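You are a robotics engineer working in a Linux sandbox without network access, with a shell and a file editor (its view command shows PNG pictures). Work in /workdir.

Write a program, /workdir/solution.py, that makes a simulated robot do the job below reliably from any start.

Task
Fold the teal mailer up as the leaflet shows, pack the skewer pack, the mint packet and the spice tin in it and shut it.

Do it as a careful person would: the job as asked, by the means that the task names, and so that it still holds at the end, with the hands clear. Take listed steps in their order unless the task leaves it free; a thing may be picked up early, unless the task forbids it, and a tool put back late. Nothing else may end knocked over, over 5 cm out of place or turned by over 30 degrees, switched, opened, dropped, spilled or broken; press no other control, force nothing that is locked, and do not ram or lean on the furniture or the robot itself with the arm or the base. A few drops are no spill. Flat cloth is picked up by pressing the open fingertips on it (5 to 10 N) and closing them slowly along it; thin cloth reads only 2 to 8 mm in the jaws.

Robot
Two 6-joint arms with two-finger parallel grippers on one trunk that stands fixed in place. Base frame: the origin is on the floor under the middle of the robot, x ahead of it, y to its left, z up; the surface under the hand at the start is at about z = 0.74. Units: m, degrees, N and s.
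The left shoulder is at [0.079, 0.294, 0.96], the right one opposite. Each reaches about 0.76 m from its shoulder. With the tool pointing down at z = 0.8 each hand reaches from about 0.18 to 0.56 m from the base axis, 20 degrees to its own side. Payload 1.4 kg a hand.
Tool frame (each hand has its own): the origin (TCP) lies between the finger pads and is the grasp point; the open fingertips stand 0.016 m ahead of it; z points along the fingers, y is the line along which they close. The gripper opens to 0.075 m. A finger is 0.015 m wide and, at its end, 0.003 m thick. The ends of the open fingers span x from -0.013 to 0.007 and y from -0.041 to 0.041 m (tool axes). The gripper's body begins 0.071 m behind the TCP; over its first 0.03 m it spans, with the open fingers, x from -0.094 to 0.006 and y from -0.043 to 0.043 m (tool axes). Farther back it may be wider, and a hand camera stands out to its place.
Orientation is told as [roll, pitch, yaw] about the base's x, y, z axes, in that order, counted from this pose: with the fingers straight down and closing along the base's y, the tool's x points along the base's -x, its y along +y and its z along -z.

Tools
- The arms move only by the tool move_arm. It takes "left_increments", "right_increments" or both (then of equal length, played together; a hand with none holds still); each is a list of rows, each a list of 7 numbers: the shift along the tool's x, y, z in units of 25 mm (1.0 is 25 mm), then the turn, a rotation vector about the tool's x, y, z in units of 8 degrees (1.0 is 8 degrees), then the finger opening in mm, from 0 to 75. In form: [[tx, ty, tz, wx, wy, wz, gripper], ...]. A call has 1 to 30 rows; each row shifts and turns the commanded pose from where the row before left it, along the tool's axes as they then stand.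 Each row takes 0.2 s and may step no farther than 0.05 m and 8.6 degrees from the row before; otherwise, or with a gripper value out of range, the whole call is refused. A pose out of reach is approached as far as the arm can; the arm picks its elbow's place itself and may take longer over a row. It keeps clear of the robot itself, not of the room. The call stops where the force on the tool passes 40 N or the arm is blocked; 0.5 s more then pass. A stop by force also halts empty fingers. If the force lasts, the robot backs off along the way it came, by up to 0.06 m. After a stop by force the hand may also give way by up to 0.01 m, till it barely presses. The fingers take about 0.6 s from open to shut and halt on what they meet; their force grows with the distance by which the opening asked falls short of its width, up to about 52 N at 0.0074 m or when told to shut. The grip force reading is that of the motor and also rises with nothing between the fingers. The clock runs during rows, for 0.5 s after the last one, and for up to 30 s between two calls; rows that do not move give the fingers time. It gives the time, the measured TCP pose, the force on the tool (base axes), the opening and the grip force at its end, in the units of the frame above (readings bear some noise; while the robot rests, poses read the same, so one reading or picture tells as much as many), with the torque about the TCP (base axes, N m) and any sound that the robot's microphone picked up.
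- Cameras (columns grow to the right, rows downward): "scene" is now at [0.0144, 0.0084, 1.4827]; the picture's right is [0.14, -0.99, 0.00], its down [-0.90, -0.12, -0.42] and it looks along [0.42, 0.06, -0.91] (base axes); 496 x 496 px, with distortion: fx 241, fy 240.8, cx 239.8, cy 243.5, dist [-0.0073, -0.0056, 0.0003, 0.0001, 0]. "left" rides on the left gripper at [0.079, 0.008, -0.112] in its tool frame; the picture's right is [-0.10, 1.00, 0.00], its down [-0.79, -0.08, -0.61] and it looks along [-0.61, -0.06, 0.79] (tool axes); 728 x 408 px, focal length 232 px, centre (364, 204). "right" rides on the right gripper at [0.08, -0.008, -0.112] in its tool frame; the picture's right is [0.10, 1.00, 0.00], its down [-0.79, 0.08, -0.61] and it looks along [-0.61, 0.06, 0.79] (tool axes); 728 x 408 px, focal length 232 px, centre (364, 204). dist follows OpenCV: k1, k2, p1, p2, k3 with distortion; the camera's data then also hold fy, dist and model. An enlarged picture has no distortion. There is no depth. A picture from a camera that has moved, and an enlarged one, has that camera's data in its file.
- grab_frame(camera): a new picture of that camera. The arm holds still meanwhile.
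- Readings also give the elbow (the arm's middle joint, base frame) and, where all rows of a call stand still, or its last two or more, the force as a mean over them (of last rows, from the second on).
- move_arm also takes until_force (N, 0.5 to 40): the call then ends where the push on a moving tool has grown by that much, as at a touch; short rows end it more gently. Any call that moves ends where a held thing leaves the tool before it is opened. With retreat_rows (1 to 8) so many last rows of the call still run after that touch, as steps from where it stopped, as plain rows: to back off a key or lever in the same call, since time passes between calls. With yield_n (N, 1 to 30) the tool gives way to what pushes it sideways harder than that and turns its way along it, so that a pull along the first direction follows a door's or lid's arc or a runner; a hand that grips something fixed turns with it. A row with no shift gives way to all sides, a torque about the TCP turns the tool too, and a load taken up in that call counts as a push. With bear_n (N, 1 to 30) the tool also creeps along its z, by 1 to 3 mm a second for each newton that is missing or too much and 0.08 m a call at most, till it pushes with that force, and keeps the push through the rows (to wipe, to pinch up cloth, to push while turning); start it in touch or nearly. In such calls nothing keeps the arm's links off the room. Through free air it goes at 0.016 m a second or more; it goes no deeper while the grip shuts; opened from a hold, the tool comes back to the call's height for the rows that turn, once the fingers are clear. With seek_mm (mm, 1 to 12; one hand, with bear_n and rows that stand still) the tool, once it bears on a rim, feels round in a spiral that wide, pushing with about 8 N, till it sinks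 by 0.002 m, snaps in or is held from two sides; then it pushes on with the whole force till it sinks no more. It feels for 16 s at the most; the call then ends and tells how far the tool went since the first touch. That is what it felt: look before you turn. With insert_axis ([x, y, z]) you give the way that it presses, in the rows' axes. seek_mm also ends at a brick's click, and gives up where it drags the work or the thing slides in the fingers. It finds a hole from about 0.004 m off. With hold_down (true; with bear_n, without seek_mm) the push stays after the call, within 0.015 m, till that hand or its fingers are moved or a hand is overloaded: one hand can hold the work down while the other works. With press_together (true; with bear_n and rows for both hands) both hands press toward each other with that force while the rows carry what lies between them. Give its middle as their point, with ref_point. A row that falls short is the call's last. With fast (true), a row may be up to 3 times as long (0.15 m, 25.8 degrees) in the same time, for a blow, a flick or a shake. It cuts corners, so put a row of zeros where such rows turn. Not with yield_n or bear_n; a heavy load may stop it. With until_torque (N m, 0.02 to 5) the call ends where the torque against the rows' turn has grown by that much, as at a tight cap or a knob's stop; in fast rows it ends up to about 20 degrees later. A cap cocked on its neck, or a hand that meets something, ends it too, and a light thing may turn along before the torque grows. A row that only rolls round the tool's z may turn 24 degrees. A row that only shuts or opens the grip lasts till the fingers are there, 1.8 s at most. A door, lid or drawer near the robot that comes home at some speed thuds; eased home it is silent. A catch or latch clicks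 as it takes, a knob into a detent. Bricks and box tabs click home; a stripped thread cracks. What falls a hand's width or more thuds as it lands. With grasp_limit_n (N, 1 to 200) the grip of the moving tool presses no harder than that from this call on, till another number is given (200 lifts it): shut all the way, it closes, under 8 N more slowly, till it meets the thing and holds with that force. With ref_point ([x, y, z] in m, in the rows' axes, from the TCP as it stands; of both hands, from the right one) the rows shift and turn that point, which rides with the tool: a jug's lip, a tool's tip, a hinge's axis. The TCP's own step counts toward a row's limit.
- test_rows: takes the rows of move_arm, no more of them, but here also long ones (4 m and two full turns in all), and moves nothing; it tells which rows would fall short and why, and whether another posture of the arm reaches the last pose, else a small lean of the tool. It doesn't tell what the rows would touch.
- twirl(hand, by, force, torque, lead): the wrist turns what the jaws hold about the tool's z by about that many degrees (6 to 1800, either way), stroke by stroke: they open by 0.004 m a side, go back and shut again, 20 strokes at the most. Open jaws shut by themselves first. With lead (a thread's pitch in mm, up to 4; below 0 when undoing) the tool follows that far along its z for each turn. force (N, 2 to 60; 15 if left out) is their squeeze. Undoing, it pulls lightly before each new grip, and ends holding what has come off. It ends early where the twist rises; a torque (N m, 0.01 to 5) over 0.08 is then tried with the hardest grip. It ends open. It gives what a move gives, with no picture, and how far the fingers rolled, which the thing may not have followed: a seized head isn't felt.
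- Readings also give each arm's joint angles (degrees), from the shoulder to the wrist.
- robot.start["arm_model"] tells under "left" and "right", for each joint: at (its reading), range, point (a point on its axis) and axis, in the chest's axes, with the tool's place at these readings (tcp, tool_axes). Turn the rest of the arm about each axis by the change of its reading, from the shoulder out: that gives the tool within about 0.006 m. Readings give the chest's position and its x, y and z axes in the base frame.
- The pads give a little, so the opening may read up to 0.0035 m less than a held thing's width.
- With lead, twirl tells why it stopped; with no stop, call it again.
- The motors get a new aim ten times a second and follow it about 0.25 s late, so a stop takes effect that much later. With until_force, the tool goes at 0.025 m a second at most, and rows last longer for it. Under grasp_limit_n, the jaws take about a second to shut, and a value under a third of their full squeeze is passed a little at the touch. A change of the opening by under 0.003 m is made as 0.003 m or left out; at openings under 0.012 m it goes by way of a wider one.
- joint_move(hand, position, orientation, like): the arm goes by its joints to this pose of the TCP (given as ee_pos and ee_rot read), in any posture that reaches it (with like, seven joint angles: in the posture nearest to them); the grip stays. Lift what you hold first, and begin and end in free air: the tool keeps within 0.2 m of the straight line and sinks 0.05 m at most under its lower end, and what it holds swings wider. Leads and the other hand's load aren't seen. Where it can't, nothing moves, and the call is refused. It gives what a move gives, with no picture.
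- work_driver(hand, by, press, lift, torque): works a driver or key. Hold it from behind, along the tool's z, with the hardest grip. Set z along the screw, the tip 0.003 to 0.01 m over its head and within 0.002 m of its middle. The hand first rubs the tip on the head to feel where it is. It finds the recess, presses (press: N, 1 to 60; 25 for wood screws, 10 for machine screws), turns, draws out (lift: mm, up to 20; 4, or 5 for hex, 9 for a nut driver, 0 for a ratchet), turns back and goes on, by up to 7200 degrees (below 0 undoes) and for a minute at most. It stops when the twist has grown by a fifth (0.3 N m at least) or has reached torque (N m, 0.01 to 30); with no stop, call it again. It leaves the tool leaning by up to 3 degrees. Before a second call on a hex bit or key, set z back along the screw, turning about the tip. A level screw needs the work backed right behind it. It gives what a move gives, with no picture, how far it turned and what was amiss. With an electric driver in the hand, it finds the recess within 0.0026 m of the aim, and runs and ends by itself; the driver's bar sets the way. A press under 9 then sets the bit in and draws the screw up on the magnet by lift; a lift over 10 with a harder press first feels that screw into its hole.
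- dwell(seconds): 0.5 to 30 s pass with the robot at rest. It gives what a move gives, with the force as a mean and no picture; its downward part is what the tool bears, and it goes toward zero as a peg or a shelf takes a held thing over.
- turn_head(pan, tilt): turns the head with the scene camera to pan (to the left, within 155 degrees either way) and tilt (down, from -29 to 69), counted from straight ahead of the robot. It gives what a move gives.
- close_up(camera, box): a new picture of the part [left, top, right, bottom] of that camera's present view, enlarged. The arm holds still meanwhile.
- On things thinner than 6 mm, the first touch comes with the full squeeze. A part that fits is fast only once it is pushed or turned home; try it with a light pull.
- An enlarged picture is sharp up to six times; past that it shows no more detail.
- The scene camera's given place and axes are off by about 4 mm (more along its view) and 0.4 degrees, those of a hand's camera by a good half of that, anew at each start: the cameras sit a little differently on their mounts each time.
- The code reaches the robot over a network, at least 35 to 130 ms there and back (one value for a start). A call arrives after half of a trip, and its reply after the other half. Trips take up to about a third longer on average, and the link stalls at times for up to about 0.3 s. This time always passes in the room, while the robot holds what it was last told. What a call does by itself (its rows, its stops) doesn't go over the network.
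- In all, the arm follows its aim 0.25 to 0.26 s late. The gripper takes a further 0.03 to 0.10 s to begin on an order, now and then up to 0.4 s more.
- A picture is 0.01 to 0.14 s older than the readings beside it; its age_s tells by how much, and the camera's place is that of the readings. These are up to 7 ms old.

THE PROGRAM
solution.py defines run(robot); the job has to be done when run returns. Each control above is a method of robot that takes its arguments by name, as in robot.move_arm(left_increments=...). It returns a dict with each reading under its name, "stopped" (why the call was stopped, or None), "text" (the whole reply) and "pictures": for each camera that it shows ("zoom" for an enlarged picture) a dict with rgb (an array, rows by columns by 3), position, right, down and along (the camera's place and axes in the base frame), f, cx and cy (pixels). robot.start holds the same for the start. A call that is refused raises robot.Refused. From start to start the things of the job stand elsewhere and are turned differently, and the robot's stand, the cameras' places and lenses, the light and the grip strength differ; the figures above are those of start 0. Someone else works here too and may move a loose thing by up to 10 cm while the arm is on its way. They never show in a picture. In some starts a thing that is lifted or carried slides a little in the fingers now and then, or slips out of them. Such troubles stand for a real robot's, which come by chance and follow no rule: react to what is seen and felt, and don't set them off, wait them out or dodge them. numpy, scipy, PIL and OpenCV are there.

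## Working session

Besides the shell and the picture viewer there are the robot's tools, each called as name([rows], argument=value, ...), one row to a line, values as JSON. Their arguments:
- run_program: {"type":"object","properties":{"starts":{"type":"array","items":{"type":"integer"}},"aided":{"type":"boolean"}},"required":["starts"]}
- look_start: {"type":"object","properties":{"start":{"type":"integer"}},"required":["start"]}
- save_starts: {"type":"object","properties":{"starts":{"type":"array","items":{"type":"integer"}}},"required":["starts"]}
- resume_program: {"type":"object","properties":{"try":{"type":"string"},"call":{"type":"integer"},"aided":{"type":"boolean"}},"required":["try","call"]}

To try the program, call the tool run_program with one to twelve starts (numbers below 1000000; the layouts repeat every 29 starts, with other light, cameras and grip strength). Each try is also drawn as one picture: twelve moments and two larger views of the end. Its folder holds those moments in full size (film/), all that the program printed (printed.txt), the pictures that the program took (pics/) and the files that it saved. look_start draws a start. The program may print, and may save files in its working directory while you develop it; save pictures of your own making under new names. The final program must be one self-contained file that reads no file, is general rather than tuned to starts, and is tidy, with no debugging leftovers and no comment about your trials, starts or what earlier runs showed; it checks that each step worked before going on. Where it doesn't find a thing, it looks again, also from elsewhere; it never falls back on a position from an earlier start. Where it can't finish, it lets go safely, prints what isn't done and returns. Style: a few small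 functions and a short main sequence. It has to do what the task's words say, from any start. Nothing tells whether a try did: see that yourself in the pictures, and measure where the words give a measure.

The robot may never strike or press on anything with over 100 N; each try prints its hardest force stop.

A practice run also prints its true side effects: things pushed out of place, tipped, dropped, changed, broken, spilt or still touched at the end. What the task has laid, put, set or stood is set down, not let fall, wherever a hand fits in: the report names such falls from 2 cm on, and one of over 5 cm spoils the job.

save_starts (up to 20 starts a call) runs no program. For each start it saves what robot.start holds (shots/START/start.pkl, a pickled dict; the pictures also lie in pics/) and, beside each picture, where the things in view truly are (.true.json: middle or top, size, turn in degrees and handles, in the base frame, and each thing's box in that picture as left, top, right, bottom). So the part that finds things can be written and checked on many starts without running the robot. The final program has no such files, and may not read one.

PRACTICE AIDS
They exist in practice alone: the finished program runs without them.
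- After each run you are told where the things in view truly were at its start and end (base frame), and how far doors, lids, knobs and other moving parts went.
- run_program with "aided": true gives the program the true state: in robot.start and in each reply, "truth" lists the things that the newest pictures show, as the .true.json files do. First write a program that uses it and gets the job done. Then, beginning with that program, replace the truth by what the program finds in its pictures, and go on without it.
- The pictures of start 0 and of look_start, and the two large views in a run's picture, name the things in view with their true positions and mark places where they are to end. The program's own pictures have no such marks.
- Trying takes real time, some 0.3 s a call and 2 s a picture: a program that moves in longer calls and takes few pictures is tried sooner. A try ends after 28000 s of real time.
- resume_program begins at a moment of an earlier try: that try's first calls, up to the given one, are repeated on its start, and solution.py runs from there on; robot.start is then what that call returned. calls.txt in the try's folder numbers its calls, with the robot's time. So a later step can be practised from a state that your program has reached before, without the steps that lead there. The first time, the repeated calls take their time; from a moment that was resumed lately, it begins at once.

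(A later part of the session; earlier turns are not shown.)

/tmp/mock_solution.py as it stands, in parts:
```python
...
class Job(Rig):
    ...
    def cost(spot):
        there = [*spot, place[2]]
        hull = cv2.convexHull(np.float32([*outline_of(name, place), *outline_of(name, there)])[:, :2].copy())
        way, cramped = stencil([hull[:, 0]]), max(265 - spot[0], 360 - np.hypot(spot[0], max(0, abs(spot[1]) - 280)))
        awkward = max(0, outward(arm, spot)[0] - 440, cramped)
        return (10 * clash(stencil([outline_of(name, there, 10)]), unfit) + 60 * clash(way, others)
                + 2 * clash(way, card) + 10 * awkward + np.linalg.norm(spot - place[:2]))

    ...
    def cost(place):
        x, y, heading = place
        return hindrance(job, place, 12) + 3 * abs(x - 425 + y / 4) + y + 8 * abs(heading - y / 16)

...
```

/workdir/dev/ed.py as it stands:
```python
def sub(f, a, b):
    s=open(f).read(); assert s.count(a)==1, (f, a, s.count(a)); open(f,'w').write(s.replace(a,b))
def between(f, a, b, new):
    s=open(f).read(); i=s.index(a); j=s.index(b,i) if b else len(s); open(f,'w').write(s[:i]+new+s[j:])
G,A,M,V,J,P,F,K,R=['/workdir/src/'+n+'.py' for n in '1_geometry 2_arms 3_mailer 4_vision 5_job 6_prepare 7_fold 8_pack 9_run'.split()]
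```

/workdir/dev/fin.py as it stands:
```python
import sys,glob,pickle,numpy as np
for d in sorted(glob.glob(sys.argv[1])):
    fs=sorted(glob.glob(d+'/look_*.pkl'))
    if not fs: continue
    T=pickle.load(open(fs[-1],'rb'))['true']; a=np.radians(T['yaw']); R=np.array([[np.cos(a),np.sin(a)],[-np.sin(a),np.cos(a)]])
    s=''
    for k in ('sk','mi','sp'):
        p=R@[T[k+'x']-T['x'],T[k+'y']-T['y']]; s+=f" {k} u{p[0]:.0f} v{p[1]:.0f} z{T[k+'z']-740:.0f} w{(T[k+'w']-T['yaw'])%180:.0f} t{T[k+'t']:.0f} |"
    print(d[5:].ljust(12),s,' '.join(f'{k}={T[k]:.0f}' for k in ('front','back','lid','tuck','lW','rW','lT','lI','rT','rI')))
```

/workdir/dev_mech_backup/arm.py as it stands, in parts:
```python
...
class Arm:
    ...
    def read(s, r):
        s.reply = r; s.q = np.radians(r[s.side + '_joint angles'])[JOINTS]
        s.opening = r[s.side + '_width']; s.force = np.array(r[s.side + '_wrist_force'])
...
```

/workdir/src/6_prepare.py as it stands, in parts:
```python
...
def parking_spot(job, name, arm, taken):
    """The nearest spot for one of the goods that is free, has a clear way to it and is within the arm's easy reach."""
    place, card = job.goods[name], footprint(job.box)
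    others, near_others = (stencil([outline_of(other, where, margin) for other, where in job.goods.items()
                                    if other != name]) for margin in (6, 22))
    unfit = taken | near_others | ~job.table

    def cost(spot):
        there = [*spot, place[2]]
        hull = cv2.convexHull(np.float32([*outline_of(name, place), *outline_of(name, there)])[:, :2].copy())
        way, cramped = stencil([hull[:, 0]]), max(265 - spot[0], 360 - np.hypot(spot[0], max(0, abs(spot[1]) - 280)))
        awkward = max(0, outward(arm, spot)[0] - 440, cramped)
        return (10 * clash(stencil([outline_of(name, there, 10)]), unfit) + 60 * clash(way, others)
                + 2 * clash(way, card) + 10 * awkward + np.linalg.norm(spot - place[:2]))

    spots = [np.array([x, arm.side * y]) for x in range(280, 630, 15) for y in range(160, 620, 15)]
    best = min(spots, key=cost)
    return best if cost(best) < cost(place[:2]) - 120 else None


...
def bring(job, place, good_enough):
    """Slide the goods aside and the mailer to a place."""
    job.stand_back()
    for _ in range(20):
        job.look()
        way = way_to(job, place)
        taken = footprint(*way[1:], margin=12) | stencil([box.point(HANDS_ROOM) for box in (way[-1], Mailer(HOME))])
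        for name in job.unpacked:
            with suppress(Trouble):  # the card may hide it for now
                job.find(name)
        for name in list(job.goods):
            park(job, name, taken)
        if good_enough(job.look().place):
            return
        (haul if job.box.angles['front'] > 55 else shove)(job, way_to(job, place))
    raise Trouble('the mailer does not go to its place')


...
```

View /tmp/m.png

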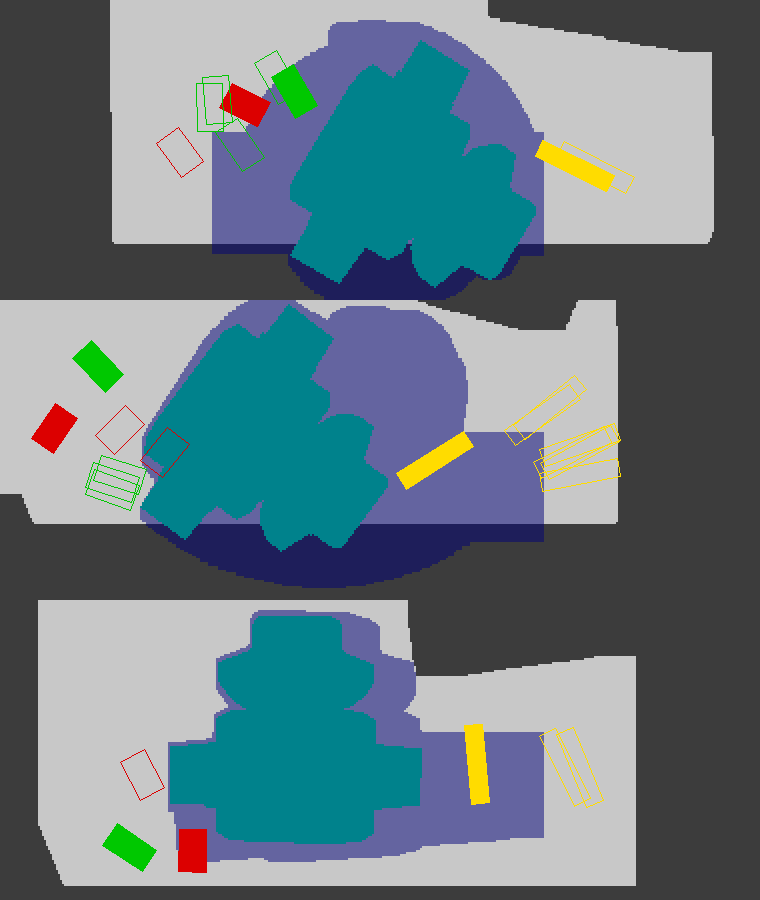

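```bash
cd /workdir && cat > /tmp/e.py <<'E'
exec(open('dev/ed.py').read())
sub(P,"        for name in list(job.goods):\n","        for name in 2 * list(job.goods):  # twice, as one may bar another's way at first\n")
sub(P,"return best if cost(best) < cost(place[:2]) - 120 else None","return best if 1.3 * cost(best) + 110 < cost(place[:2]) else None")
E
python3 /tmp/e.py; (python3 dev/parksim.py '[0,9,10,4,5]' > /tmp/ps.txt 2>&1 &); awk '/STEP 9/,/STEP 11/' runs/111_start163/log.txt | grep -v "reach:\|ease:\|retreat\|in_place" | cut -c1-150 | awk '/STEP 10/{p=1} /TROUBLE/{n++; if(n==1) exit} p' | head -40; python3 dev/sides.py 'runs/111*' | cut -c1-200
```

```text
818 STEP 10 lock the right wall
  823 stand_by:877<get_ready:1152 L p-46,215,139 e-6,0,-1 w0 F-8,-2,-1 R p-37,-214,143 e3,1,3 w0 F6,-1,0 |
  827 over_wall:1176<pin_base:1476 L p-12,111,134 e-2,1,-1 w0 F-1,1,3 |
  828 pin:1164<pin_base:1477 L p-15,76,94 e-5,6,-3 w0 F1,1,4 |
  833 press:290<pin:1165 L p1,37,1 e-6,3,-4 w0 F0,0,18 |
833 LOOK look_again:1171<fold_side_wall:1501 [433.6   0.2  -0.6] d7,0,0 front=90 back=87 lFE=90 lBE=90 lW=10 lO=88 lT=89(80) lI=90(99) rFE=94 rBE=93 |
  836 raise_side_edge:1413<fold_side_wall:1503 R p3,-235,92 e3,7,-1 w40 F-8,-1,-1 |
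  841 press:290<raise_side_edge:1414 R p-2,-239,3 e-2,0,-2 w40 F0,0,8 |
  842 raise_side_edge:1416<fold_side_wall:1503 R p-2,-235,3 e-2,-6,0 w40 F-10,-6,9 |
  843 raise_side_edge:1417<fold_side_wall:1503 L p-1,34,1 e-7,0,-4 w0 F-3,3,18 R p-1,-224,3 e-1,5,1 w41 F-9,-10,8 |
  844 follow:323<raise_side_edge:1418 R p-1,-224,19 e-1,4,2 w41 F8,-6,-3 | rO=2 rT=3 rI=3
  846 follow:323<raise_side_edge:1418 R p-1,-221,32 e0,3,0 w41 F8,-6,-1 | rT=9 rI=9
  847 follow:323<raise_side_edge:1418 R p-1,-214,47 e-1,1,-1 w41 F9,-7,-2 | rT=15 rI=15
  849 follow:323<raise_side_edge:1418 R p-1,-203,61 e-1,0,0 w40 F8,-6,2 | rO=0 rT=25 rI=23
  850 follow:323<raise_side_edge:1418 R p-1,-188,73 e-1,0,2 w40 F7,-4,2 | rI=39
  851 follow:323<raise_side_edge:1418 R p-1,-182,77 e-1,2,4 w40 F6,-4,3 | rI=44
  854 raise_side_edge:1421<fold_side_wall:1503 L p1,37,1 e-5,3,-4 w0 F0,-1,17 |
  856 follow:323<raise_side_edge:1422 R p-2,-219,43 e-2,-3,-3 w40 F-8,0,1 | rT=10 rI=22
  857 raise_side_edge:1423<fold_side_wall:1503 R p-3,-256,48 e-3,0,2 w40 F9,0,-3 |
  859 roll_side:1448<fold_side_wall:1505 R p13,-256,34 e-4,4,-7 w0 F1,-1,4 |
  867 roll_side:1450<fold_side_wall:1505 R p17,-221,16 e-1,-1,0 w0 F2,-3,4 | rT=12 rI=24
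  869 follow:323<glide:329 R p18,-206,57 e1,-5,-4 w9 F5,-3,-7 | rO=13 rT=18 rI=32
  871 follow:323<glide:329 R p16,-173,75 e-1,-3,-3 w50 F2,-4,3 | rO=39 rT=20 rI=37
  873 follow:323<glide:329 R p17,-128,81 e1,0,1 w75 F-4,-3,5 | rO=64 rT=22 rI=40
  874 follow:323<glide:329 R p19,-85,75 e2,0,4 w75 F-4,-3,6 | rO=90 rT=20 rI=36
  876 follow:323<glide:329 R p28,-79,69 e11,1,13 w63 F-2,-2,-3 | rT=32 rI=52
  878 follow:323<glide:329 R p23,-82,44 e6,4,3 w40 F-3,-4,3 | rO=88 rT=38 rI=101
  880 follow:323<glide:329 R p7,-88,28 e-10,4,-11 w39 F-4,-5,2 | rBE=90 rT=34 rI=122
  882 follow:323<glide:329 R p10,-93,32 e-8,3,-4 w32 F-5,-7,1 | rO=90 rI=131
  883 follow:323<glide:329 R p13,-98,33 e-5,1,0 w25 F-3,0,5 | rT=42 rI=128
  885 follow:323<glide:329 R p14,-101,34 e-4,3,2 w19 F2,4,0 | rT=52 rI=124
  888 press_home:1472<lock_side:1482 R p17,-100,19 e-1,3,2 w18 F-1,0,4 | rT=61 rI=118  STOP stopped in row 9 (right hand): the held thing left the too
  889 relax:402<press_home:1472 |
  890 relax:402<press_home:1472 |
  891 relax:406<press_home:1472 L p1,37,1 e-6,3,-4 w0 F-3,2,16 |
  892 press_home:1472<lock_side:1482 R p15,-100,16 e-3,3,-2 w18 F0,2,19 | rT=63 rI=116
  895 squeeze_side:1464<lock_side:1485 R p19,-98,21 e1,3,0 w9 F3,4,-1 | rT=60 rI=120
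  898 press_home:1472<lock_side:1486 R p14,-97,14 e-4,6,-4 w17 F-2,-4,18 | rT=69 rI=110 x=429
  901 squeeze_side:1464<lock_side:1485 R p20,-98,19 e2,3,-1 w9 F4,5,-3 | rT=63 rI=117
  903 press_home:1472<lock_side:1486 R p13,-93,12 e-5,9,-5 w17 F-3,-2,22 | rT=70 rI=106
111/161 l [ears 87,91 walls 81,86 pry 22/24] R61/179 64/179 71/180 draw 83/180 CLICK 83/180 O90|
111/161 r [ears 93,92 walls 88,88 pry 28/30] R69/175 69/179 CLICK(squeez) 91/180 91/180 O90|
111/162 l [ears 93,92 walls 85,84 pry 22/23] R69/176 69/176 91/180 CLICK 91/180 O91|
111/162 r [ears 90,92 walls 88,87 pry 20/21] R69/179 83/181 CLICK 83/179 O90|
111/163 l [ears 95,92 walls 85,85 pry 20/25] R69/179 80/180 CLICK 80/180 O90|
111/163 r [ears 91,93 walls 88,88 pry 10/32] R52/176 63/179 69/179 70/176 70/180 70/177 69/176 69/172 O52| [ears 89,90 walls 88,88 pry 40/113] R60/180 67/180 69/179 69/177 71/181 89/180 CLICK 89/180 O
111/164 l [ears 92,92 walls 86,85 pry 18/22] R71/181 81/180 CLICK 81/180 O90|
111/164 r [ears 88,93 walls 88,87 pry 21/22] R69/175 69/175 94/180 CLICK 94/180 O90|
111/166 l [ears 90,90 walls 84,84 pry 20/21] R70/179 70/179 83/181 CLICK 89/181 89/181 O90|
111/166 r [ears 90,92 walls 87,87 pry 13/26] CLICK(follow) R80/179 87/181 90/179 O90|
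111/167 l [ears 90,92 walls 82,85 pry 24/29] R70/181 80/180 CLICK 80/180 O89|
111/167 r [ears 94,92 walls 88,88 pry 25/30] R69/178 69/178 94/180 CLICK 94/180 O90|
111/168 l [ears 94,92 walls 83,83 pry 22/28] R72/180 80/181 CLICK 80/181 O91|
111/168 r [ears 87,94 walls 88,88 pry 21/28] R69/175 83/180 CLICK 83/180 83/180 O90|
111/169 l [ears 91,93 walls 85,86 pry 22/26] R69/175 69/178 92/180 CLICK 92/180 O90|
111/169 r [ears 89,92 walls 87,88 pry 19/22] R70/175 70/175 94/180 CLICK 94/180 O90|
111/170 l [ears 93,92 walls 86,84 pry 17/32] R78/179 87/180 CLICK 87/178 O90|
111/170 r [ears 86,91 walls 88,88 pry 19/23] CLICK(follow) R81/180 87/180 89/179 O90|
111/172 l [ears 91,92 walls 83,83 pry 23/26] R68/178 74/180 79/180 CLICK(ease) draw 81/179 O90|
111/172 r [ears 92,91 walls 90,89 pry 10/28] R69/175 69/175 94/180 CLICK 94/180 O90|
111/173 l [ears 92,92 walls 85,85 pry 21/24] R69/177 69/179 93/180 CLICK 93/180 93/180 O90|
111/173 r [ears 89,92 walls 88,87 pry 22/25] R69/176 85/179 CLICK 85/179 85/179 O90|
```

```bash
cd /workdir && python3 dev/fin.py 'runs/111*' | cut -c1-200; awk '/STEP 17/,0' runs/111_start164/log.txt | grep -v "reach:\|ease:\|retreat\|in_place" | cut -c1-170 | head -40; sed -n '/^def tuck_grip/,$p' src/8_pack.py
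```

```text
111_start161  sk u-2 v-5 z11 w79 t0 | mi u6 v1 z27 w96 t0 | sp u4 v-2 z43 w99 t0 | front=89 back=91 lid=91 tuck=88 lW=89 rW=93 lT=82 lI=97 rT=91 rI=88
111_start162  sk u1 v-2 z11 w82 t0 | mi u-1 v-4 z27 w100 t0 | sp u-4 v-1 z43 w100 t0 | front=89 back=91 lid=91 tuck=88 lW=89 rW=90 lT=89 lI=91 rT=83 rI=96
111_start163  sk u0 v-2 z11 w81 t0 | mi u8 v-4 z27 w98 t0 | sp u1 v-2 z43 w99 t0 | front=89 back=91 lid=91 tuck=88 lW=90 rW=89 lT=80 lI=99 rT=88 rI=92
111_start164  sk u1 v-5 z11 w82 t0 | mi u4 v7 z27 w99 t0 | sp u-0 v1 z43 w99 t0 | front=89 back=91 lid=91 tuck=88 lW=89 rW=90 lT=82 lI=98 rT=92 rI=88
111_start166  sk u-1 v-4 z11 w80 t0 | mi u-2 v2 z27 w99 t0 | sp u2 v2 z43 w99 t0 | front=89 back=91 lid=91 tuck=88 lW=89 rW=90 lT=87 lI=92 rT=90 rI=89
111_start167  sk u-1 v1 z11 w82 t0 | mi u-0 v4 z27 w100 t0 | sp u1 v-2 z43 w100 t0 | front=89 back=91 lid=91 tuck=88 lW=89 rW=89 lT=79 lI=100 rT=93 rI=87
111_start168  sk u0 v0 z11 w82 t0 | mi u4 v-5 z27 w102 t0 | sp u-1 v-5 z43 w100 t0 | front=89 back=91 lid=91 tuck=88 lW=89 rW=89 lT=79 lI=100 rT=84 rI=96
111_start169  sk u-3 v-2 z11 w82 t0 | mi u4 v3 z27 w99 t0 | sp u-123 v-143 z-732 w45 t180 | front=89 back=89 lid=0 tuck=0 lW=11 rW=0 lT=91 lI=89 rT=93 rI=86
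111_start170  sk u1 v-4 z11 w81 t0 | mi u5 v-3 z27 w98 t0 | sp u2 v0 z43 w100 t0 | front=89 back=91 lid=91 tuck=88 lW=89 rW=89 lT=88 lI=92 rT=89 rI=90
111_start172  sk u0 v-5 z11 w82 t0 | mi u0 v-1 z27 w99 t0 | sp u-0 v3 z43 w100 t0 | front=89 back=91 lid=91 tuck=88 lW=89 rW=89 lT=80 lI=99 rT=93 rI=87
111_start173  sk u-2 v-4 z11 w81 t0 | mi u2 v1 z27 w99 t0 | sp u1 v-2 z43 w99 t0 | front=89 back=91 lid=91 tuck=88 lW=97 rW=89 lT=90 lI=90 rT=86 rI=94
1168 STEP 17 shut the lid
  1175 stand_by:877<get_ready:1152 L p-39,214,140 e1,-1,0 w0 F-8,-4,-1 R p-40,-215,144 e0,0,4 w0 F7,-2,0 |
1175 LOOK shut_lid:1748 [426.1  -1.4   0. ] d-14,-2,0 front=91 back=87(90) lid=4(-0) tuck=60 lFE=90 lBE=90 lW=89 lO=89 lT=90(82) lI=90(98) rFE=90 rBE=90 rW=89 rO=89 rT=89
  1178 hold_down:1635<lead_tuck_in:1722 L p-28,157,151 e1,2,-1 w40 F0,2,2 |
  1185 press:290<hold_down:1636 L p-27,99,73 e2,3,-5 w40 F0,0,12 |
1185 LOOK lead_tuck_in:1723<shut_lid:1749 [426.1  -1.3   0. ] d-14,-2,0 front=91 back=87(90) lid=5(-0) tuck=60 lFE=90 lBE=90 lW=89 lO=90 lT=90(82) lI=90(98) rFE=90 rBE=90
  1191 lead_tuck_in:1727<shut_lid:1749 R p44,-7,266 e0,8,-2 w60 F-6,-8,-5 |
  1195 follow:323<glide:329 R p40,-16,194 e1,-1,0 w60 F-9,-9,-1 | lid=8 tuck=106
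  1198 follow:323<glide:329 R p42,-14,160 e4,1,-5 w54 F-14,-11,-2 | lid=6 tuck=131
  1198 insist:284<lead_tuck_in:1730 R p41,-14,159 e3,1,-6 w54 F4,6,6 |
  1199 insist:284<lead_tuck_in:1730 R p38,-16,155 e0,-1,-10 w54 F9,8,5 |
  1201 follow:323<glide:329 R p32,-16,153 e6,-1,-7 w34 F10,6,0 | lid=8 tuck=145 x=437 skx=437 sky=-6 spx=436 spy=0
  1203 follow:323<glide:329 R p20,-18,150 e13,-3,5 w34 F11,9,3 | lid=14 x=435 y=-2 base=2 skx=435 skz=753 skt=2 mix=437 miy=4 miz=769 miw=-83 mit=2 spx=433 spw=-84 spt=2
  1206 let_up:1641<lead_tuck_in:1732 L p-26,186,153 e3,0,0 w40 F0,-1,-4 | x=431 y=0 skx=431 mix=433 miy=7 spx=429
  1208 follow:323<glide:329 R p-1,-14,139 e7,1,10 w34 F8,7,2 | lid=23 x=419 base=0 skx=419 sky=-4 skz=751 skt=0 mix=421 miz=767 miw=-81 mit=0 spx=417 spy=2 spw=-82 spt=0
  1210 follow:323<glide:329 R p-14,-14,128 e8,1,17 w34 F5,4,3 | lid=35
  1212 follow:323<glide:329 R p-24,-11,102 e6,4,9 w39 F-1,0,8 | lid=56 tuck=135 x=409 y=3 skx=409 sky=-2 mix=412 miy=10 spx=408 spy=4
  1213 insist:284<lead_tuck_in:1736 R p-24,-11,100 e5,4,6 w39 F-1,0,7 | lid=59
  1215 shut_lid:1753 R p-33,-9,101 e12,-1,5 w45 F-5,-8,2 | lid=62 tuck=120 y=5 spy=6
  1216 shut_lid:1753 R p-39,-6,102 e14,2,11 w60 F7,6,2 | lid=60 tuck=106 x=405 skx=406 sky=0 mix=409 miy=12 spx=405
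  1217 shut_lid:1753 R p-46,-4,95 e15,4,9 w72 F8,6,2 | lid=63 tuck=94 x=403 skx=404 mix=407 spx=403
  1219 shut_lid:1753 R p-53,-4,75 e10,4,2 w72 F2,0,8 | lid=80 tuck=78
  1220 shut_lid:1753 R p-54,-4,69 e10,4,-1 w72 F0,0,10 | lid=85 tuck=68
  1220 shut_lid:1753 R p-55,-4,66 e8,4,-3 w72 F2,1,16 | tuck=66
  1235 shut_lid:1756 R p-81,-156,231 e2,2,11 w72 F3,4,4 | lid=54 tuck=75
  1242 stand_back:870<check_lid:1769 L p-268,515,223 e-1,-3,3 w40 F1,-1,-4 R p-236,-514,220 e27,5,0 w72 F-3,6,-4 q-61,6,99,75,90,-2 sent-68,7,98,76,89,1 |
  1242 stand_back:870<check_lid:1769 L p-268,515,223 e-1,-3,3 w40 F0,-1,-4 R p-259,-522,220 e4,-3,0 w72 F-2,7,-3 |
1242 LOOK check_lid:1770 [392.1   3.3  -1.6] d-10,-3,-1 front=92 back=89 lid=63(54) tuck=65(75) lFE=90 lBE=90 lW=86(89) lO=89 lT=90(82) lI=90(98) rFE=90 rBE=90 rW=89 rO=8
  1246 stand_by:877<check_lid:1771 L p-47,216,136 e-7,1,-4 w0 F-6,-1,-2 R p-40,-216,139 e0,-1,-1 w0 F1,-1,3 |
  1257 stand_by:877<check_lid:1774 L p-37,215,141 e3,0,1 w0 F-6,-1,0 R p-36,-214,145 e4,1,5 w0 F0,1,-6 |
  1260 stand_back:870<check_lid:1775 L p-258,505,219 e5,-4,0 w0 F0,-2,-4 R p-237,-531,220 e2,-4,0 w0 F-2,6,-4 |
1260 LOOK check_lid:1776 [392.3   2.9  -1.6] d-10,-3,-1 front=92 back=91 lid=60(54) tuck=95(75) lFE=90 lBE=90 lW=85(89) lO=89 lT=90(82) lI=90(98) rFE=90 rBE=90 rW=89 rO=8
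TROUBLE the lid is not shut check_lid:1777
  1277 stand_by:877<get_ready:1152 L p-46,213,140 e-6,-2,0 w0 F-5,-1,0 R p-45,-219,137 e-5,-4,-3 w0 F1,-1,3 |
1277 LOOK shut_lid:1748 [392.3   2.5  -1.7] d-10,-3,-1 front=92 back=91 lid=60(54) tuck=96(75) lFE=90 lBE=90 lW=85(89) lO=88 lT=89(82) lI=90(98) rFE=90 rBE=90 rW=89 rO=89
  1281 hold_down:1635<lead_tuck_in:1722 L p-32,159,151 e-3,4,-1 w40 F-2,1,2 |
  1287 press:290<hold_down:1636 L p-28,96,75 e1,0,-3 w40 F2,2,13 | lW=91
1287 LOOK lead_tuck_in:1723<shut_lid:1749 [392.3   2.2  -1.6] d-10,-3,-1 front=92 back=91 lid=60(54) tuck=95(75) lFE=90 lBE=90 lW=83(91) lO=89 lT=88(82) lI=90(98) rFE=90 
  1292 lead_tuck_in:1727<shut_lid:1749 R p-55,-13,138 e0,2,0 w60 F-5,-7,-2 |
  1299 follow:323<glide:329 R p-31,-15,122 e-6,0,-12 w60 F6,7,0 | lid=58 tuck=94
def tuck_grip(box, side):
    return box.pinching('tuck', (294, 62 * side), -108 * side, -side)


def take_tuck(job, arm):
    pose = tuck_grip(job.box, arm.side)
    arm.go(drawn_back(pose, 75), width=32)
    arm.reach(drawn_back(pose, 40), pose, step=15)
    arm.pinch('tuck flap')


def fold_tuck(job):
    """Pinch the tuck flap and bend it over, while the other hand holds the mailer down."""
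    get_ready(job)
    hold_down(job)
    box, arm = job.look({'lid': 4, 'tuck': 4}), job.right

    def aim(tuck, lid, back, down):
        return tuck_grip(box.bent({'tuck': tuck, 'lid': lid}), arm.side), 0, box.way([back, 0, -down])

    take_tuck(job, arm)
    start, over = box.angles['tuck'], (124, -20, 1, 5)
    arm.follow([(start, box.angles['lid'], 0, 0), (start + 30, 0, 1, 2), over], aim, [5, 3, 2, 2], burst=6)
    job.wait(6)
    arm.follow([over, (66, 1, 0, 0)], aim, 6)
    arm.let_go(80, 32)
    let_up(job)
    job.stand_by()


def check_tuck(job):
    box = job.guess({'tuck': 14, 'lid': 4}, [(70,), (40,), (10,)])
    expect(box.angles['tuck'] > 58, 'the tuck flap has not stayed bent')


WING = [(-10, 188, -80, 62, -90, 0), (15, 188, -77, 61, -92, 3), (90, 188, -68, 60, -100, 4),
        (130, 188, -55, 58, -110, 3)]


def wing_angle(job, side):
    return job.guess({('wing', side): 14, 'lid': 4}, [(90,), (50,), (10,)]).angles['wing', side]


def fold_wing(job, side):
    """A wing has to stand nearly square to pass between the wall and the goods, so it is bent further by steps."""
    arm, holder = job.hands(side)
    get_ready(job)
    take_tuck(job, holder)
    holder.play(holder.stay(-6 * UP))
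    job.look()
    furthest = 147
    for _ in range(3):
        push_flap(job, arm, ('wing', side), 134, [*WING, (furthest, 188, -47, 60, -110, 3)])
        short = 89 - wing_angle(job, side)
        if not 3 < short < 15:
            break
        furthest += 1.5 * short
    holder.let_go(80, 32)


def check_wing(job, side):
    expect(wing_angle(job, side) > 83, 'a wing has not stayed in')


def track_front_wall(job):
    """A pull on the lid can drag the mailer along. The hand hides most of it, but the front wall shows how far."""
    view, box = job.close_view(), job.box.bent({'lid': 50, 'tuck': 132})
    fits = [fit_mailer(view, box.moved(box.place - [back, 0, 0]), {}) for back in (0, 8, 16)]
    likely = [fit for fit in fits if (np.abs(fit.place - box.place) < [26, 14, 6]).all()]
    job.box = max([box, *likely], key=partial(explained, view))


def lead_tuck_in(job, arm):
    """Squeeze the lid and its tuck flap to a wedge between the fingers, and lead it in behind the front wall."""
    def aim(lid, tuck, tilt, width, back, down):
        point = job.box.local(job.box.bent({'lid': lid, 'tuck': tuck}).point((294, -15, 0), 'tuck'))
        return job.box.hand(point, (0, tilt, -90), finger(width / 2)), width, job.box.way([back, 0, -down])

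    hold_down(job)
    lid, tuck = job.look().angles['lid'], job.box.angles['tuck']
    first, bent = (lid - 4, tuck - 4, max(10, 46 - lid), 60, 0, 0), (np.clip(lid, 16, 40), 124, 10, 54, 2, 3.5)
    wedge, above = (max(bent[0] + 2, 32), 126, 14, 35, 0.5, 2), (58, 121, 34, 36, 0, 2)
    start = aim(*first)[0]
    arm.go(shifted(start, job.box.way([-30, -150, 30])), shifted(start, job.box.way([-20, 0, 30])), width=60)
    arm.reach(start)
    arm.glide([first, (np.clip(lid, 10, 45), 102, 28, 60, 1, 3), bent], aim)
    arm.insist(2, 0.7)
    arm.glide([bent, (bent[0] + 2, 126, 10, 35, 0.5, 2), wedge], aim)
    let_up(job)
    arm.glide([wedge, (45, 126, 25, 35, 0, 2), above], aim)
    track_front_wall(job)
    arm.glide([above, (68, 114, 37, 39, 0, 2)], aim)
    arm.insist(1, 0.7)


def shut_lid(job):
    """Once the tuck flap is in, one finger presses the lid home while the other opens clear of the front wall."""
    get_ready(job)
    arm = job.right

    def on_lid(lid, width):
        point = job.box.local(job.box.bent({'lid': lid}).point((226, -8, 0), 'lid'))
        return job.box.hand(point, (0, 15, -90), finger(-width / 2))

    if job.look().angles['lid'] < 66:
        lead_tuck_in(job, arm)
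    else:
        arm.go(shifted(on_lid(60, 48), job.box.way([0, -150, 30])), on_lid(60, 48), width=48)
    for lid, width, force in ((76, 46, 2), (78, 60, 2), (80, 74, 3), (88, 74, 4), (90, 74, 8), (90, 74, 14)):
        arm.go(on_lid(lid, width), width=width, push=-force * UP, step=4)
    job.wait(10)
    arm.ease()
    arm.go(*(shifted(arm.goal, job.box.way(way)) for way in ([0, 0, 60], [-20, 0, 150], [-20, -150, 150])))


def lid_from_the_side(view, box):
    """The mailer with its lid at the angle that best fits the teal that shows above the right wall."""
    points = box.point(list(product(range(-45, 20, 8), [-92], range(72, 170, 2))))
    teal, eye = sample(view.teal, view.pixels(points)) > 0.5, view.camera[:3, 3]
    trials = [box.bent({'lid': angle}) for angle in range(92)]
    return max(trials, key=lambda trial: (np.isfinite(trial.first_hit(eye, points)) == teal).sum())


def check_lid(job):
    """From above, a lid ajar looks much like a shut one, so a hand's camera looks at it from the side."""
    job.stand_back()
    job.guess({'lid': 8, 'tuck': 8}, [(90, 88), (55, 70), (30, 85)])
    job.stand_by()
    job.right.reach(job.box.hand((-20, -190, 80), (80, 57, 0)), width=75)
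    job.box = lid_from_the_side(job.from_hand(job.right), job.box)
    job.stand_by()
    job.stand_back()
    box = job.guess({'tuck': 8, 'lid': 1}, [(90,), (65,)])
    expect(box.angles['lid'] > 86 and box.angles['tuck'] > 78, 'the lid is not shut')
```

```bash
cd /workdir; cat /tmp/ps.txt | tail -60; ps aux | grep -c parksim; awk 'length>120{print FILENAME": "FNR}' src/*.py; wc src/*.py
```

```text
2
  135   500  3745 src/1_geometry.py
  272  1442 13073 src/2_arms.py
  152   848  7228 src/3_mailer.py
  254  1549 13083 src/4_vision.py
  134   686  6055 src/5_job.py
  206  1282  9761 src/6_prepare.py
  371  2361 17003 src/7_fold.py
  255  1451 11114 src/8_pack.py
   77   330  2939 src/9_run.py
 1856 10449 84001 total
```

```bash
cd /workdir; cat src/6_prepare.py; cat dev/parksim.py
```

```text
# ---------------------------------------------------------------- making room

HOME = np.array([432.0, 0.0, 0.0])  # where both hands work best on the mailer
HANDS_ROOM = [(-130, -330, 0), (-130, 330, 0), (80, 330, 0), (80, -330, 0)]


def footprint(*boxes, margin=0):
    shape = stencil([box.corners(name) for box in boxes for name in PANELS])
    return cv2.dilate(shape, np.ones((1 + 2 * int(margin / CELL),) * 2))


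def clash(a, b):
    return np.count_nonzero(a & b)


def outward(arm, points):
    """How far from the arm's shoulder points lie, and in which direction."""
    way = np.asarray(points)[..., :2] - arm.pivots[0, :2]
    return np.linalg.norm(way, axis=-1), bearing(way.T).T


def slide(job, tracks):
    """Press fingertips on a flat thing and slide it slowly along with them; `tracks` gives each arm's points.

    The finger with the longer way to go presses harder."""
    poses, routes = {}, {}
    ways = {arm: np.linalg.norm(np.diff(track, axis=0), axis=1).sum() for arm, track in tracks.items()}
    for arm, track in tracks.items():
        far, heading = outward(arm, track)
        tilt = np.interp(far.max(), [440, 550, 700], [5, 22, 52])
        lean = leaning(heading.mean(), tilt, 80 * arm.side * (tilt > 25 or len(tracks) == 1))
        points = np.vstack([np.linspace(a, b, 3, endpoint=False) for a, b in zip(track, track[1:])] + [track[-1]])
        poses[arm], arm.width = [tool(point, *lean) for point in points], 0
    job.play({arm: arm.swing(arm.solve(shifted(poses[arm][0], 110 * UP), NEUTRAL)) for arm in tracks})
    for arm in tracks:
        force = 4 + 5.5 * ways[arm] / max(ways.values())
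        arm.press(poses[arm][0], force, 18)
        joints, routes[arm] = arm.aim, []
        for pose, ahead in zip(poses[arm], np.gradient([carry(pose, TIP) for pose in poses[arm]], axis=0)):
            joints = arm.solve(pose, joints)
            routes[arm].append((joints, 0, force * (0.55 * ahead / (np.linalg.norm(ahead) + 0.2) - UP)))
    with suppress(Trouble):  # a finger that drops off an edge can stop the arm
        job.play(routes)
    for arm in tracks:
        arm.lift()
    job.stand_back()


def parking_spot(job, name, arm, taken):
    """The nearest spot for one of the goods that is free, has a clear way to it and is within the arm's easy reach."""
    place, card = job.goods[name], footprint(job.box)
    others, near_others = (stencil([outline_of(other, where, margin) for other, where in job.goods.items()
                                    if other != name]) for margin in (6, 22))
    unfit = taken | near_others | ~job.table

    def cost(spot):
        there = [*spot, place[2]]
        hull = cv2.convexHull(np.float32([*outline_of(name, place), *outline_of(name, there)])[:, :2].copy())
        way, cramped = stencil([hull[:, 0]]), max(265 - spot[0], 360 - np.hypot(spot[0], max(0, abs(spot[1]) - 280)))
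        awkward = max(0, outward(arm, spot)[0] - 440, cramped)
        return (10 * clash(stencil([outline_of(name, there, 10)]), unfit) + 60 * clash(way, others)
                + 2 * clash(way, card) + 10 * awkward + np.linalg.norm(spot - place[:2]))

    spots = [np.array([x, arm.side * y]) for x in range(280, 630, 15) for y in range(160, 620, 15)]
    best = min(spots, key=cost)
    return best if 1.3 * cost(best) + 110 < cost(place[:2]) else None


def park(job, name, taken):
    """Slide one of the goods off the taken part of the table and into reach; gives the arm on its side."""
    for _ in range(8):
        place = job.find(name)
        arm = job.left if place[1] > job.box.place[1] else job.right
        spot = parking_spot(job, name, arm, taken)
        if spot is None:
            return arm
        ends = [(*point, TABLE + GOODS[name][2] - 5) for point in (place[:2], spot)]
        slide(job, {arm: np.linspace(*ends, int(np.linalg.norm(spot - place[:2]) / 14) + 2)})
    raise Trouble(f'the {name} does not go out of the way')


def obstacles(job):
    return (~job.table & (CHART[..., 0] > job.edge + 60)) | (CHART[..., 0] < 110)


def hindrance(job, place, margin):
    """How badly the blank lies there for folding: near obstacles, or with its front edge just at the table's."""
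    box = Mailer(place)
    inside = box.point((-131.5, PRY_AT, 0))[0] - job.edge
    return 10 * clash(footprint(box, margin=margin), obstacles(job)) + 300 * (-6 - margin < inside < 14 + margin)


def flat_place(job):
    """Where the flat blank is to lie, with its lid away from the robot."""
    def cost(place):
        x, y, heading = place
        return hindrance(job, place, 12) + 3 * abs(x - 425 + y / 4) + y + 8 * abs(heading - y / 16)

    return np.array(min(product(range(385, 441, 5), range(0, 131, 10), range(0, 11, 2)), key=cost))


def way_to(job, place):
    """The blank at short steps from where it lies to `place`, on a bow that passes the obstacles."""
    start, end = job.box.point((62, 0, 0)), job.box.moved(place).point((62, 0, 0))
    turn, blocked = wrapped(place[2] - job.box.place[2]), obstacles(job)

    def way(bow):
        shares = np.linspace(0, 1, int(max(np.linalg.norm(end - start) / 10, abs(turn) / 3)) + 2)
        centres = start + np.outer(shares, end - start) + np.outer(sin(180 * shares), bow)
        return [job.box.moved([*(centre - 62 * level(heading))[:2], heading])
                for centre, heading in zip(centres, job.box.place[2] + shares * turn)]

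    return way(min(product((0, -35, -70), (0, 40, 80, 120), [0]),
                   key=lambda bow: 5 * clash(footprint(*way(bow), margin=8), blocked) + np.linalg.norm(bow)))


def free_card(box):
    """Points well inside the panels that lie flat, and well away from those that stand."""
    lying = [box.corners(name) for name in PANELS if box.corners(name)[:, 2].max() < TABLE + 14]
    standing = [box.corners(name) for name in PANELS if box.corners(name)[:, 2].max() >= TABLE + 14]
    free = cv2.erode(stencil(lying), np.ones((9, 9))) > cv2.dilate(stencil(standing), np.ones((33, 33)))
    points = np.array([*product(range(-115, 310, 20), range(-230, 231, 20), [CARD - 1])])
    return points[sample(free, cells(box.point(points))) > 0.5]


def longest_stroke(job, way):
    """Tracks of two fingertips, far apart, that slide the mailer as far as they can along a way."""
    contacts = free_card(way[0])
    tracks = np.array([box.point(contacts) for box in way])
    room = CELL * sample(cv2.distanceTransform(np.uint8(~obstacles(job)), cv2.DIST_L2, 3), cells(tracks))
    far, heading = np.swapaxes([outward(arm, tracks) for arm in job.arms], 0, 1)
    fit = (230 < far) & (far < 600) & (np.abs(heading) < 50) & (tracks[..., 0] > max(295, job.edge + 30)) & (room > 60)
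    apart = np.linalg.norm(contacts[:, None] - contacts, axis=2)
    fit = fit[0, :, :, None] & fit[1, :, None] & (tracks[:, :, None, 1] - tracks[:, None, :, 1] > 190) & (apart > 280)
    fit = np.logical_and.accumulate(fit)
    strain = (fit * np.maximum(far[0, :, :, None], far[1, :, None])).max(0)
    merit = fit.sum(0) + np.minimum(apart, 380) / 100 - np.maximum(strain - 440, 0) ** 2 / 1500
    pair = np.unravel_index(np.argmax(merit), merit.shape)
    count = fit[:, pair[0], pair[1]].sum()
    expect(count > 1, 'the blank is out of reach')
    return {arm: tracks[:count, contact] for arm, contact in zip(job.arms, pair)}


def shove(job, way):
    """Slide the flat blank along a way, as far as one stroke goes."""
    tracks = longest_stroke(job, way)
    slide(job, tracks)
    job.box = way[int(0.7 * len(tracks[job.left]))]


def haul(job, way):
    """Pinch the standing front wall from above, and lead the mailer along a way by it."""
    arm = job.left if way[0].place[1] > way[-1].place[1] else job.right
    poses = [box.pinching('front', (-112, 0), -25 * arm.side, arm.side) for box in way]
    arm.width = 40
    arm.play(arm.swing(arm.solve(shifted(drawn_back(poses[0], 60), [0, 90 * arm.side, 30]), NEUTRAL)))
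    arm.go(drawn_back(poses[0], 60))
    arm.reach(drawn_back(poses[0], 26))
    arm.reach(poses[0], step=8)
    arm.pinch('front wall')
    arm.reach(*poses[1:], step=6)
    job.box = way[-1]
    arm.let_go()
    arm.go(shifted(arm.goal, [0, 90 * arm.side, 30]))
    job.stand_back()


def bring(job, place, good_enough):
    """Slide the goods aside and the mailer to a place."""
    job.stand_back()
    for _ in range(20):
        job.look()
        way = way_to(job, place)
        taken = footprint(*way[1:], margin=12) | stencil([box.point(HANDS_ROOM) for box in (way[-1], Mailer(HOME))])
        for name in job.unpacked:
            with suppress(Trouble):  # the card may hide it for now
                job.find(name)
        for name in 2 * list(job.goods):  # twice, as one may bar another's way at first
            park(job, name, taken)
        if good_enough(job.look().place):
            return
        (haul if job.box.angles['front'] > 55 else shove)(job, way_to(job, place))
    raise Trouble('the mailer does not go to its place')


def make_room(job):
    """Bring the flat blank to where it can be folded, with the goods out of the way."""
    def good_enough(now):
        return (np.abs(now - place) < [10, 15, 3]).all() and hindrance(job, now, 4) <= hindrance(job, place, 12)

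    place = flat_place(job)
    bring(job, place, good_enough)


def centre(job):
    bring(job, HOME, lambda now: (np.abs(now - HOME) < [10, 14, 3]).all())


def get_ready(job, flat=False):
    """Bring the mailer back if it is off its place and the lid leaves room for that, and put the hands beside it."""
    place, slack, remedy = (flat_place(job), [22, 30, 7], make_room) if flat else (HOME, [18, 24, 6], centre)
    if (np.abs(job.box.place - place) > slack).any() and job.box.angles['lid'] < 20:
        remedy(job)
    job.stand_by()
"""python3 dev/parksim.py [seeds] : ideal slides on all layouts; reports bulldozing and what is left"""
exec(open('/workdir/dev/chart.py').read())
if os.environ.get('OLD') if (os:=__import__('os')) else 0: exec(open('/workdir/src_111/6_prepare.py').read())
cks={}
for f in sorted(glob.glob('/workdir/runs/*/ck_2.pkl')):
    n=int(re.search(r'start(\d+)',f)[1])%29
    if 'skx=' in open(f.replace('ck_2.pkl','log.txt'),errors='ignore').read(3000) and f>'/workdir/runs/084': cks[n]=f
def first_goods(f):
    S={}
    for k,v in re.findall(r'(\w+)=(-?\d+)',open(f.replace('ck_2.pkl','log.txt'),errors='ignore').read()): S.setdefault(k,float(v))
    return {n:np.array([S[n[:2]+c] for c in 'xyw']) for n in GOODS}
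def simulate(f,seed):
    rng=np.random.default_rng(seed); job=load_ck(f); job.goods=first_goods(f); ev=dict(slides=0,bull=0,card=0,left=0,far=0,off=0,err='')
    st=lambda n,p,m=0: stencil([outline_of(n,p,m)])
    if seed:
        for n in job.goods:
            for _ in range(30):
                p=job.goods[n]+[*(rng.uniform(0,100)*level(rng.uniform(0,360))[:2]),rng.uniform(-40,40)]
                if not clash(st(n,p,8),~job.table|footprint(job.box)|stencil([outline_of(o,q) for o,q in job.goods.items() if o!=n])): job.goods[n]=p; break
    job.find=lambda n:job.goods[n]; job.look=lambda *a:job.box; job.stand_back=lambda:None; trail=[dict(job.goods)]
    def _slide(job,tracks):
        t=list(tracks.values())[0]; n=min(job.goods,key=lambda n:np.linalg.norm(job.goods[n][:2]-t[0][:2])); p=job.goods[n]
        q=np.array([*t[-1][:2],p[2]+rng.uniform(-1,1)*min(30,np.linalg.norm(t[-1]-t[0])/3)])
        way=stencil([outline_of(n,r) for r in np.linspace(p,q,20)])
        ev['slides']+=1; ev['bull']=max(ev['bull'],clash(way,stencil([outline_of(o,r) for o,r in job.goods.items() if o!=n]))); ev['card']=max(ev['card'],clash(way,footprint(job.box))-clash(st(n,p),footprint(job.box))); job.goods[n]=q; trail.append({n:q})
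    def _shove(job,way):
        k=len(longest_stroke(job,way)[job.left]); job.box=way[k-1]
        ev['left']=max(ev['left'],clash(footprint(*way[:k]),stencil([outline_of(o,r) for o,r in job.goods.items()])))
    globals().update(slide=_slide,shove=_shove)
    try:
        make_room(job); ev['room']=clash(stencil([job.box.point(HANDS_ROOM)]),stencil([outline_of(o,r) for o,r in job.goods.items()]))
        job.box=Mailer(HOME,{**job.box.angles,'front':90,'back':90,**both('front ear',90),**both('back ear',90),**rolled(1,90,180),**rolled(-1,90,180)})
        for n in GOODS:
            arm=park(job,n,stencil([job.box.point([(-150,-180,0),(-150,180,0),(150,180,0),(150,-180,0)])])); p=job.goods.pop(n)
            ev['far']=max(ev['far'],round(outward(arm,p)[0]-440)); ev['off']=max(ev['off'],clash(st(n,p),~job.table))
    except Trouble as t: ev['err']=str(t)
    return ev,job,trail
if __name__=='__main__' and len(sys.argv)>1:
    tot=0; N=0
    for seed in eval(sys.argv[1]):
        for n,f in sorted(cks.items()):
            ev=simulate(f,seed)[0]; tot+=ev['slides']; N+=1
            if ev['bull']>3 or ev['card']>10 or ev['left']>3 or ev['far']>25 or ev['off']>10 or ev['err'] or ev['slides']>6 or ev.get('room',0)>20: print(n,seed,{k:v for k,v in ev.items() if v},flush=True)
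    print(len(cks),'layouts; slides a run',round(tot/N,1))
```

```bash
cd /workdir; ps aux | grep -i python | grep -v grep | head; ls -la /tmp/ps.txt; cat /tmp/ps.txt
```

```text
-rw-r--r-- 1 agent agent 0 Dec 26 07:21 /tmp/ps.txt
```

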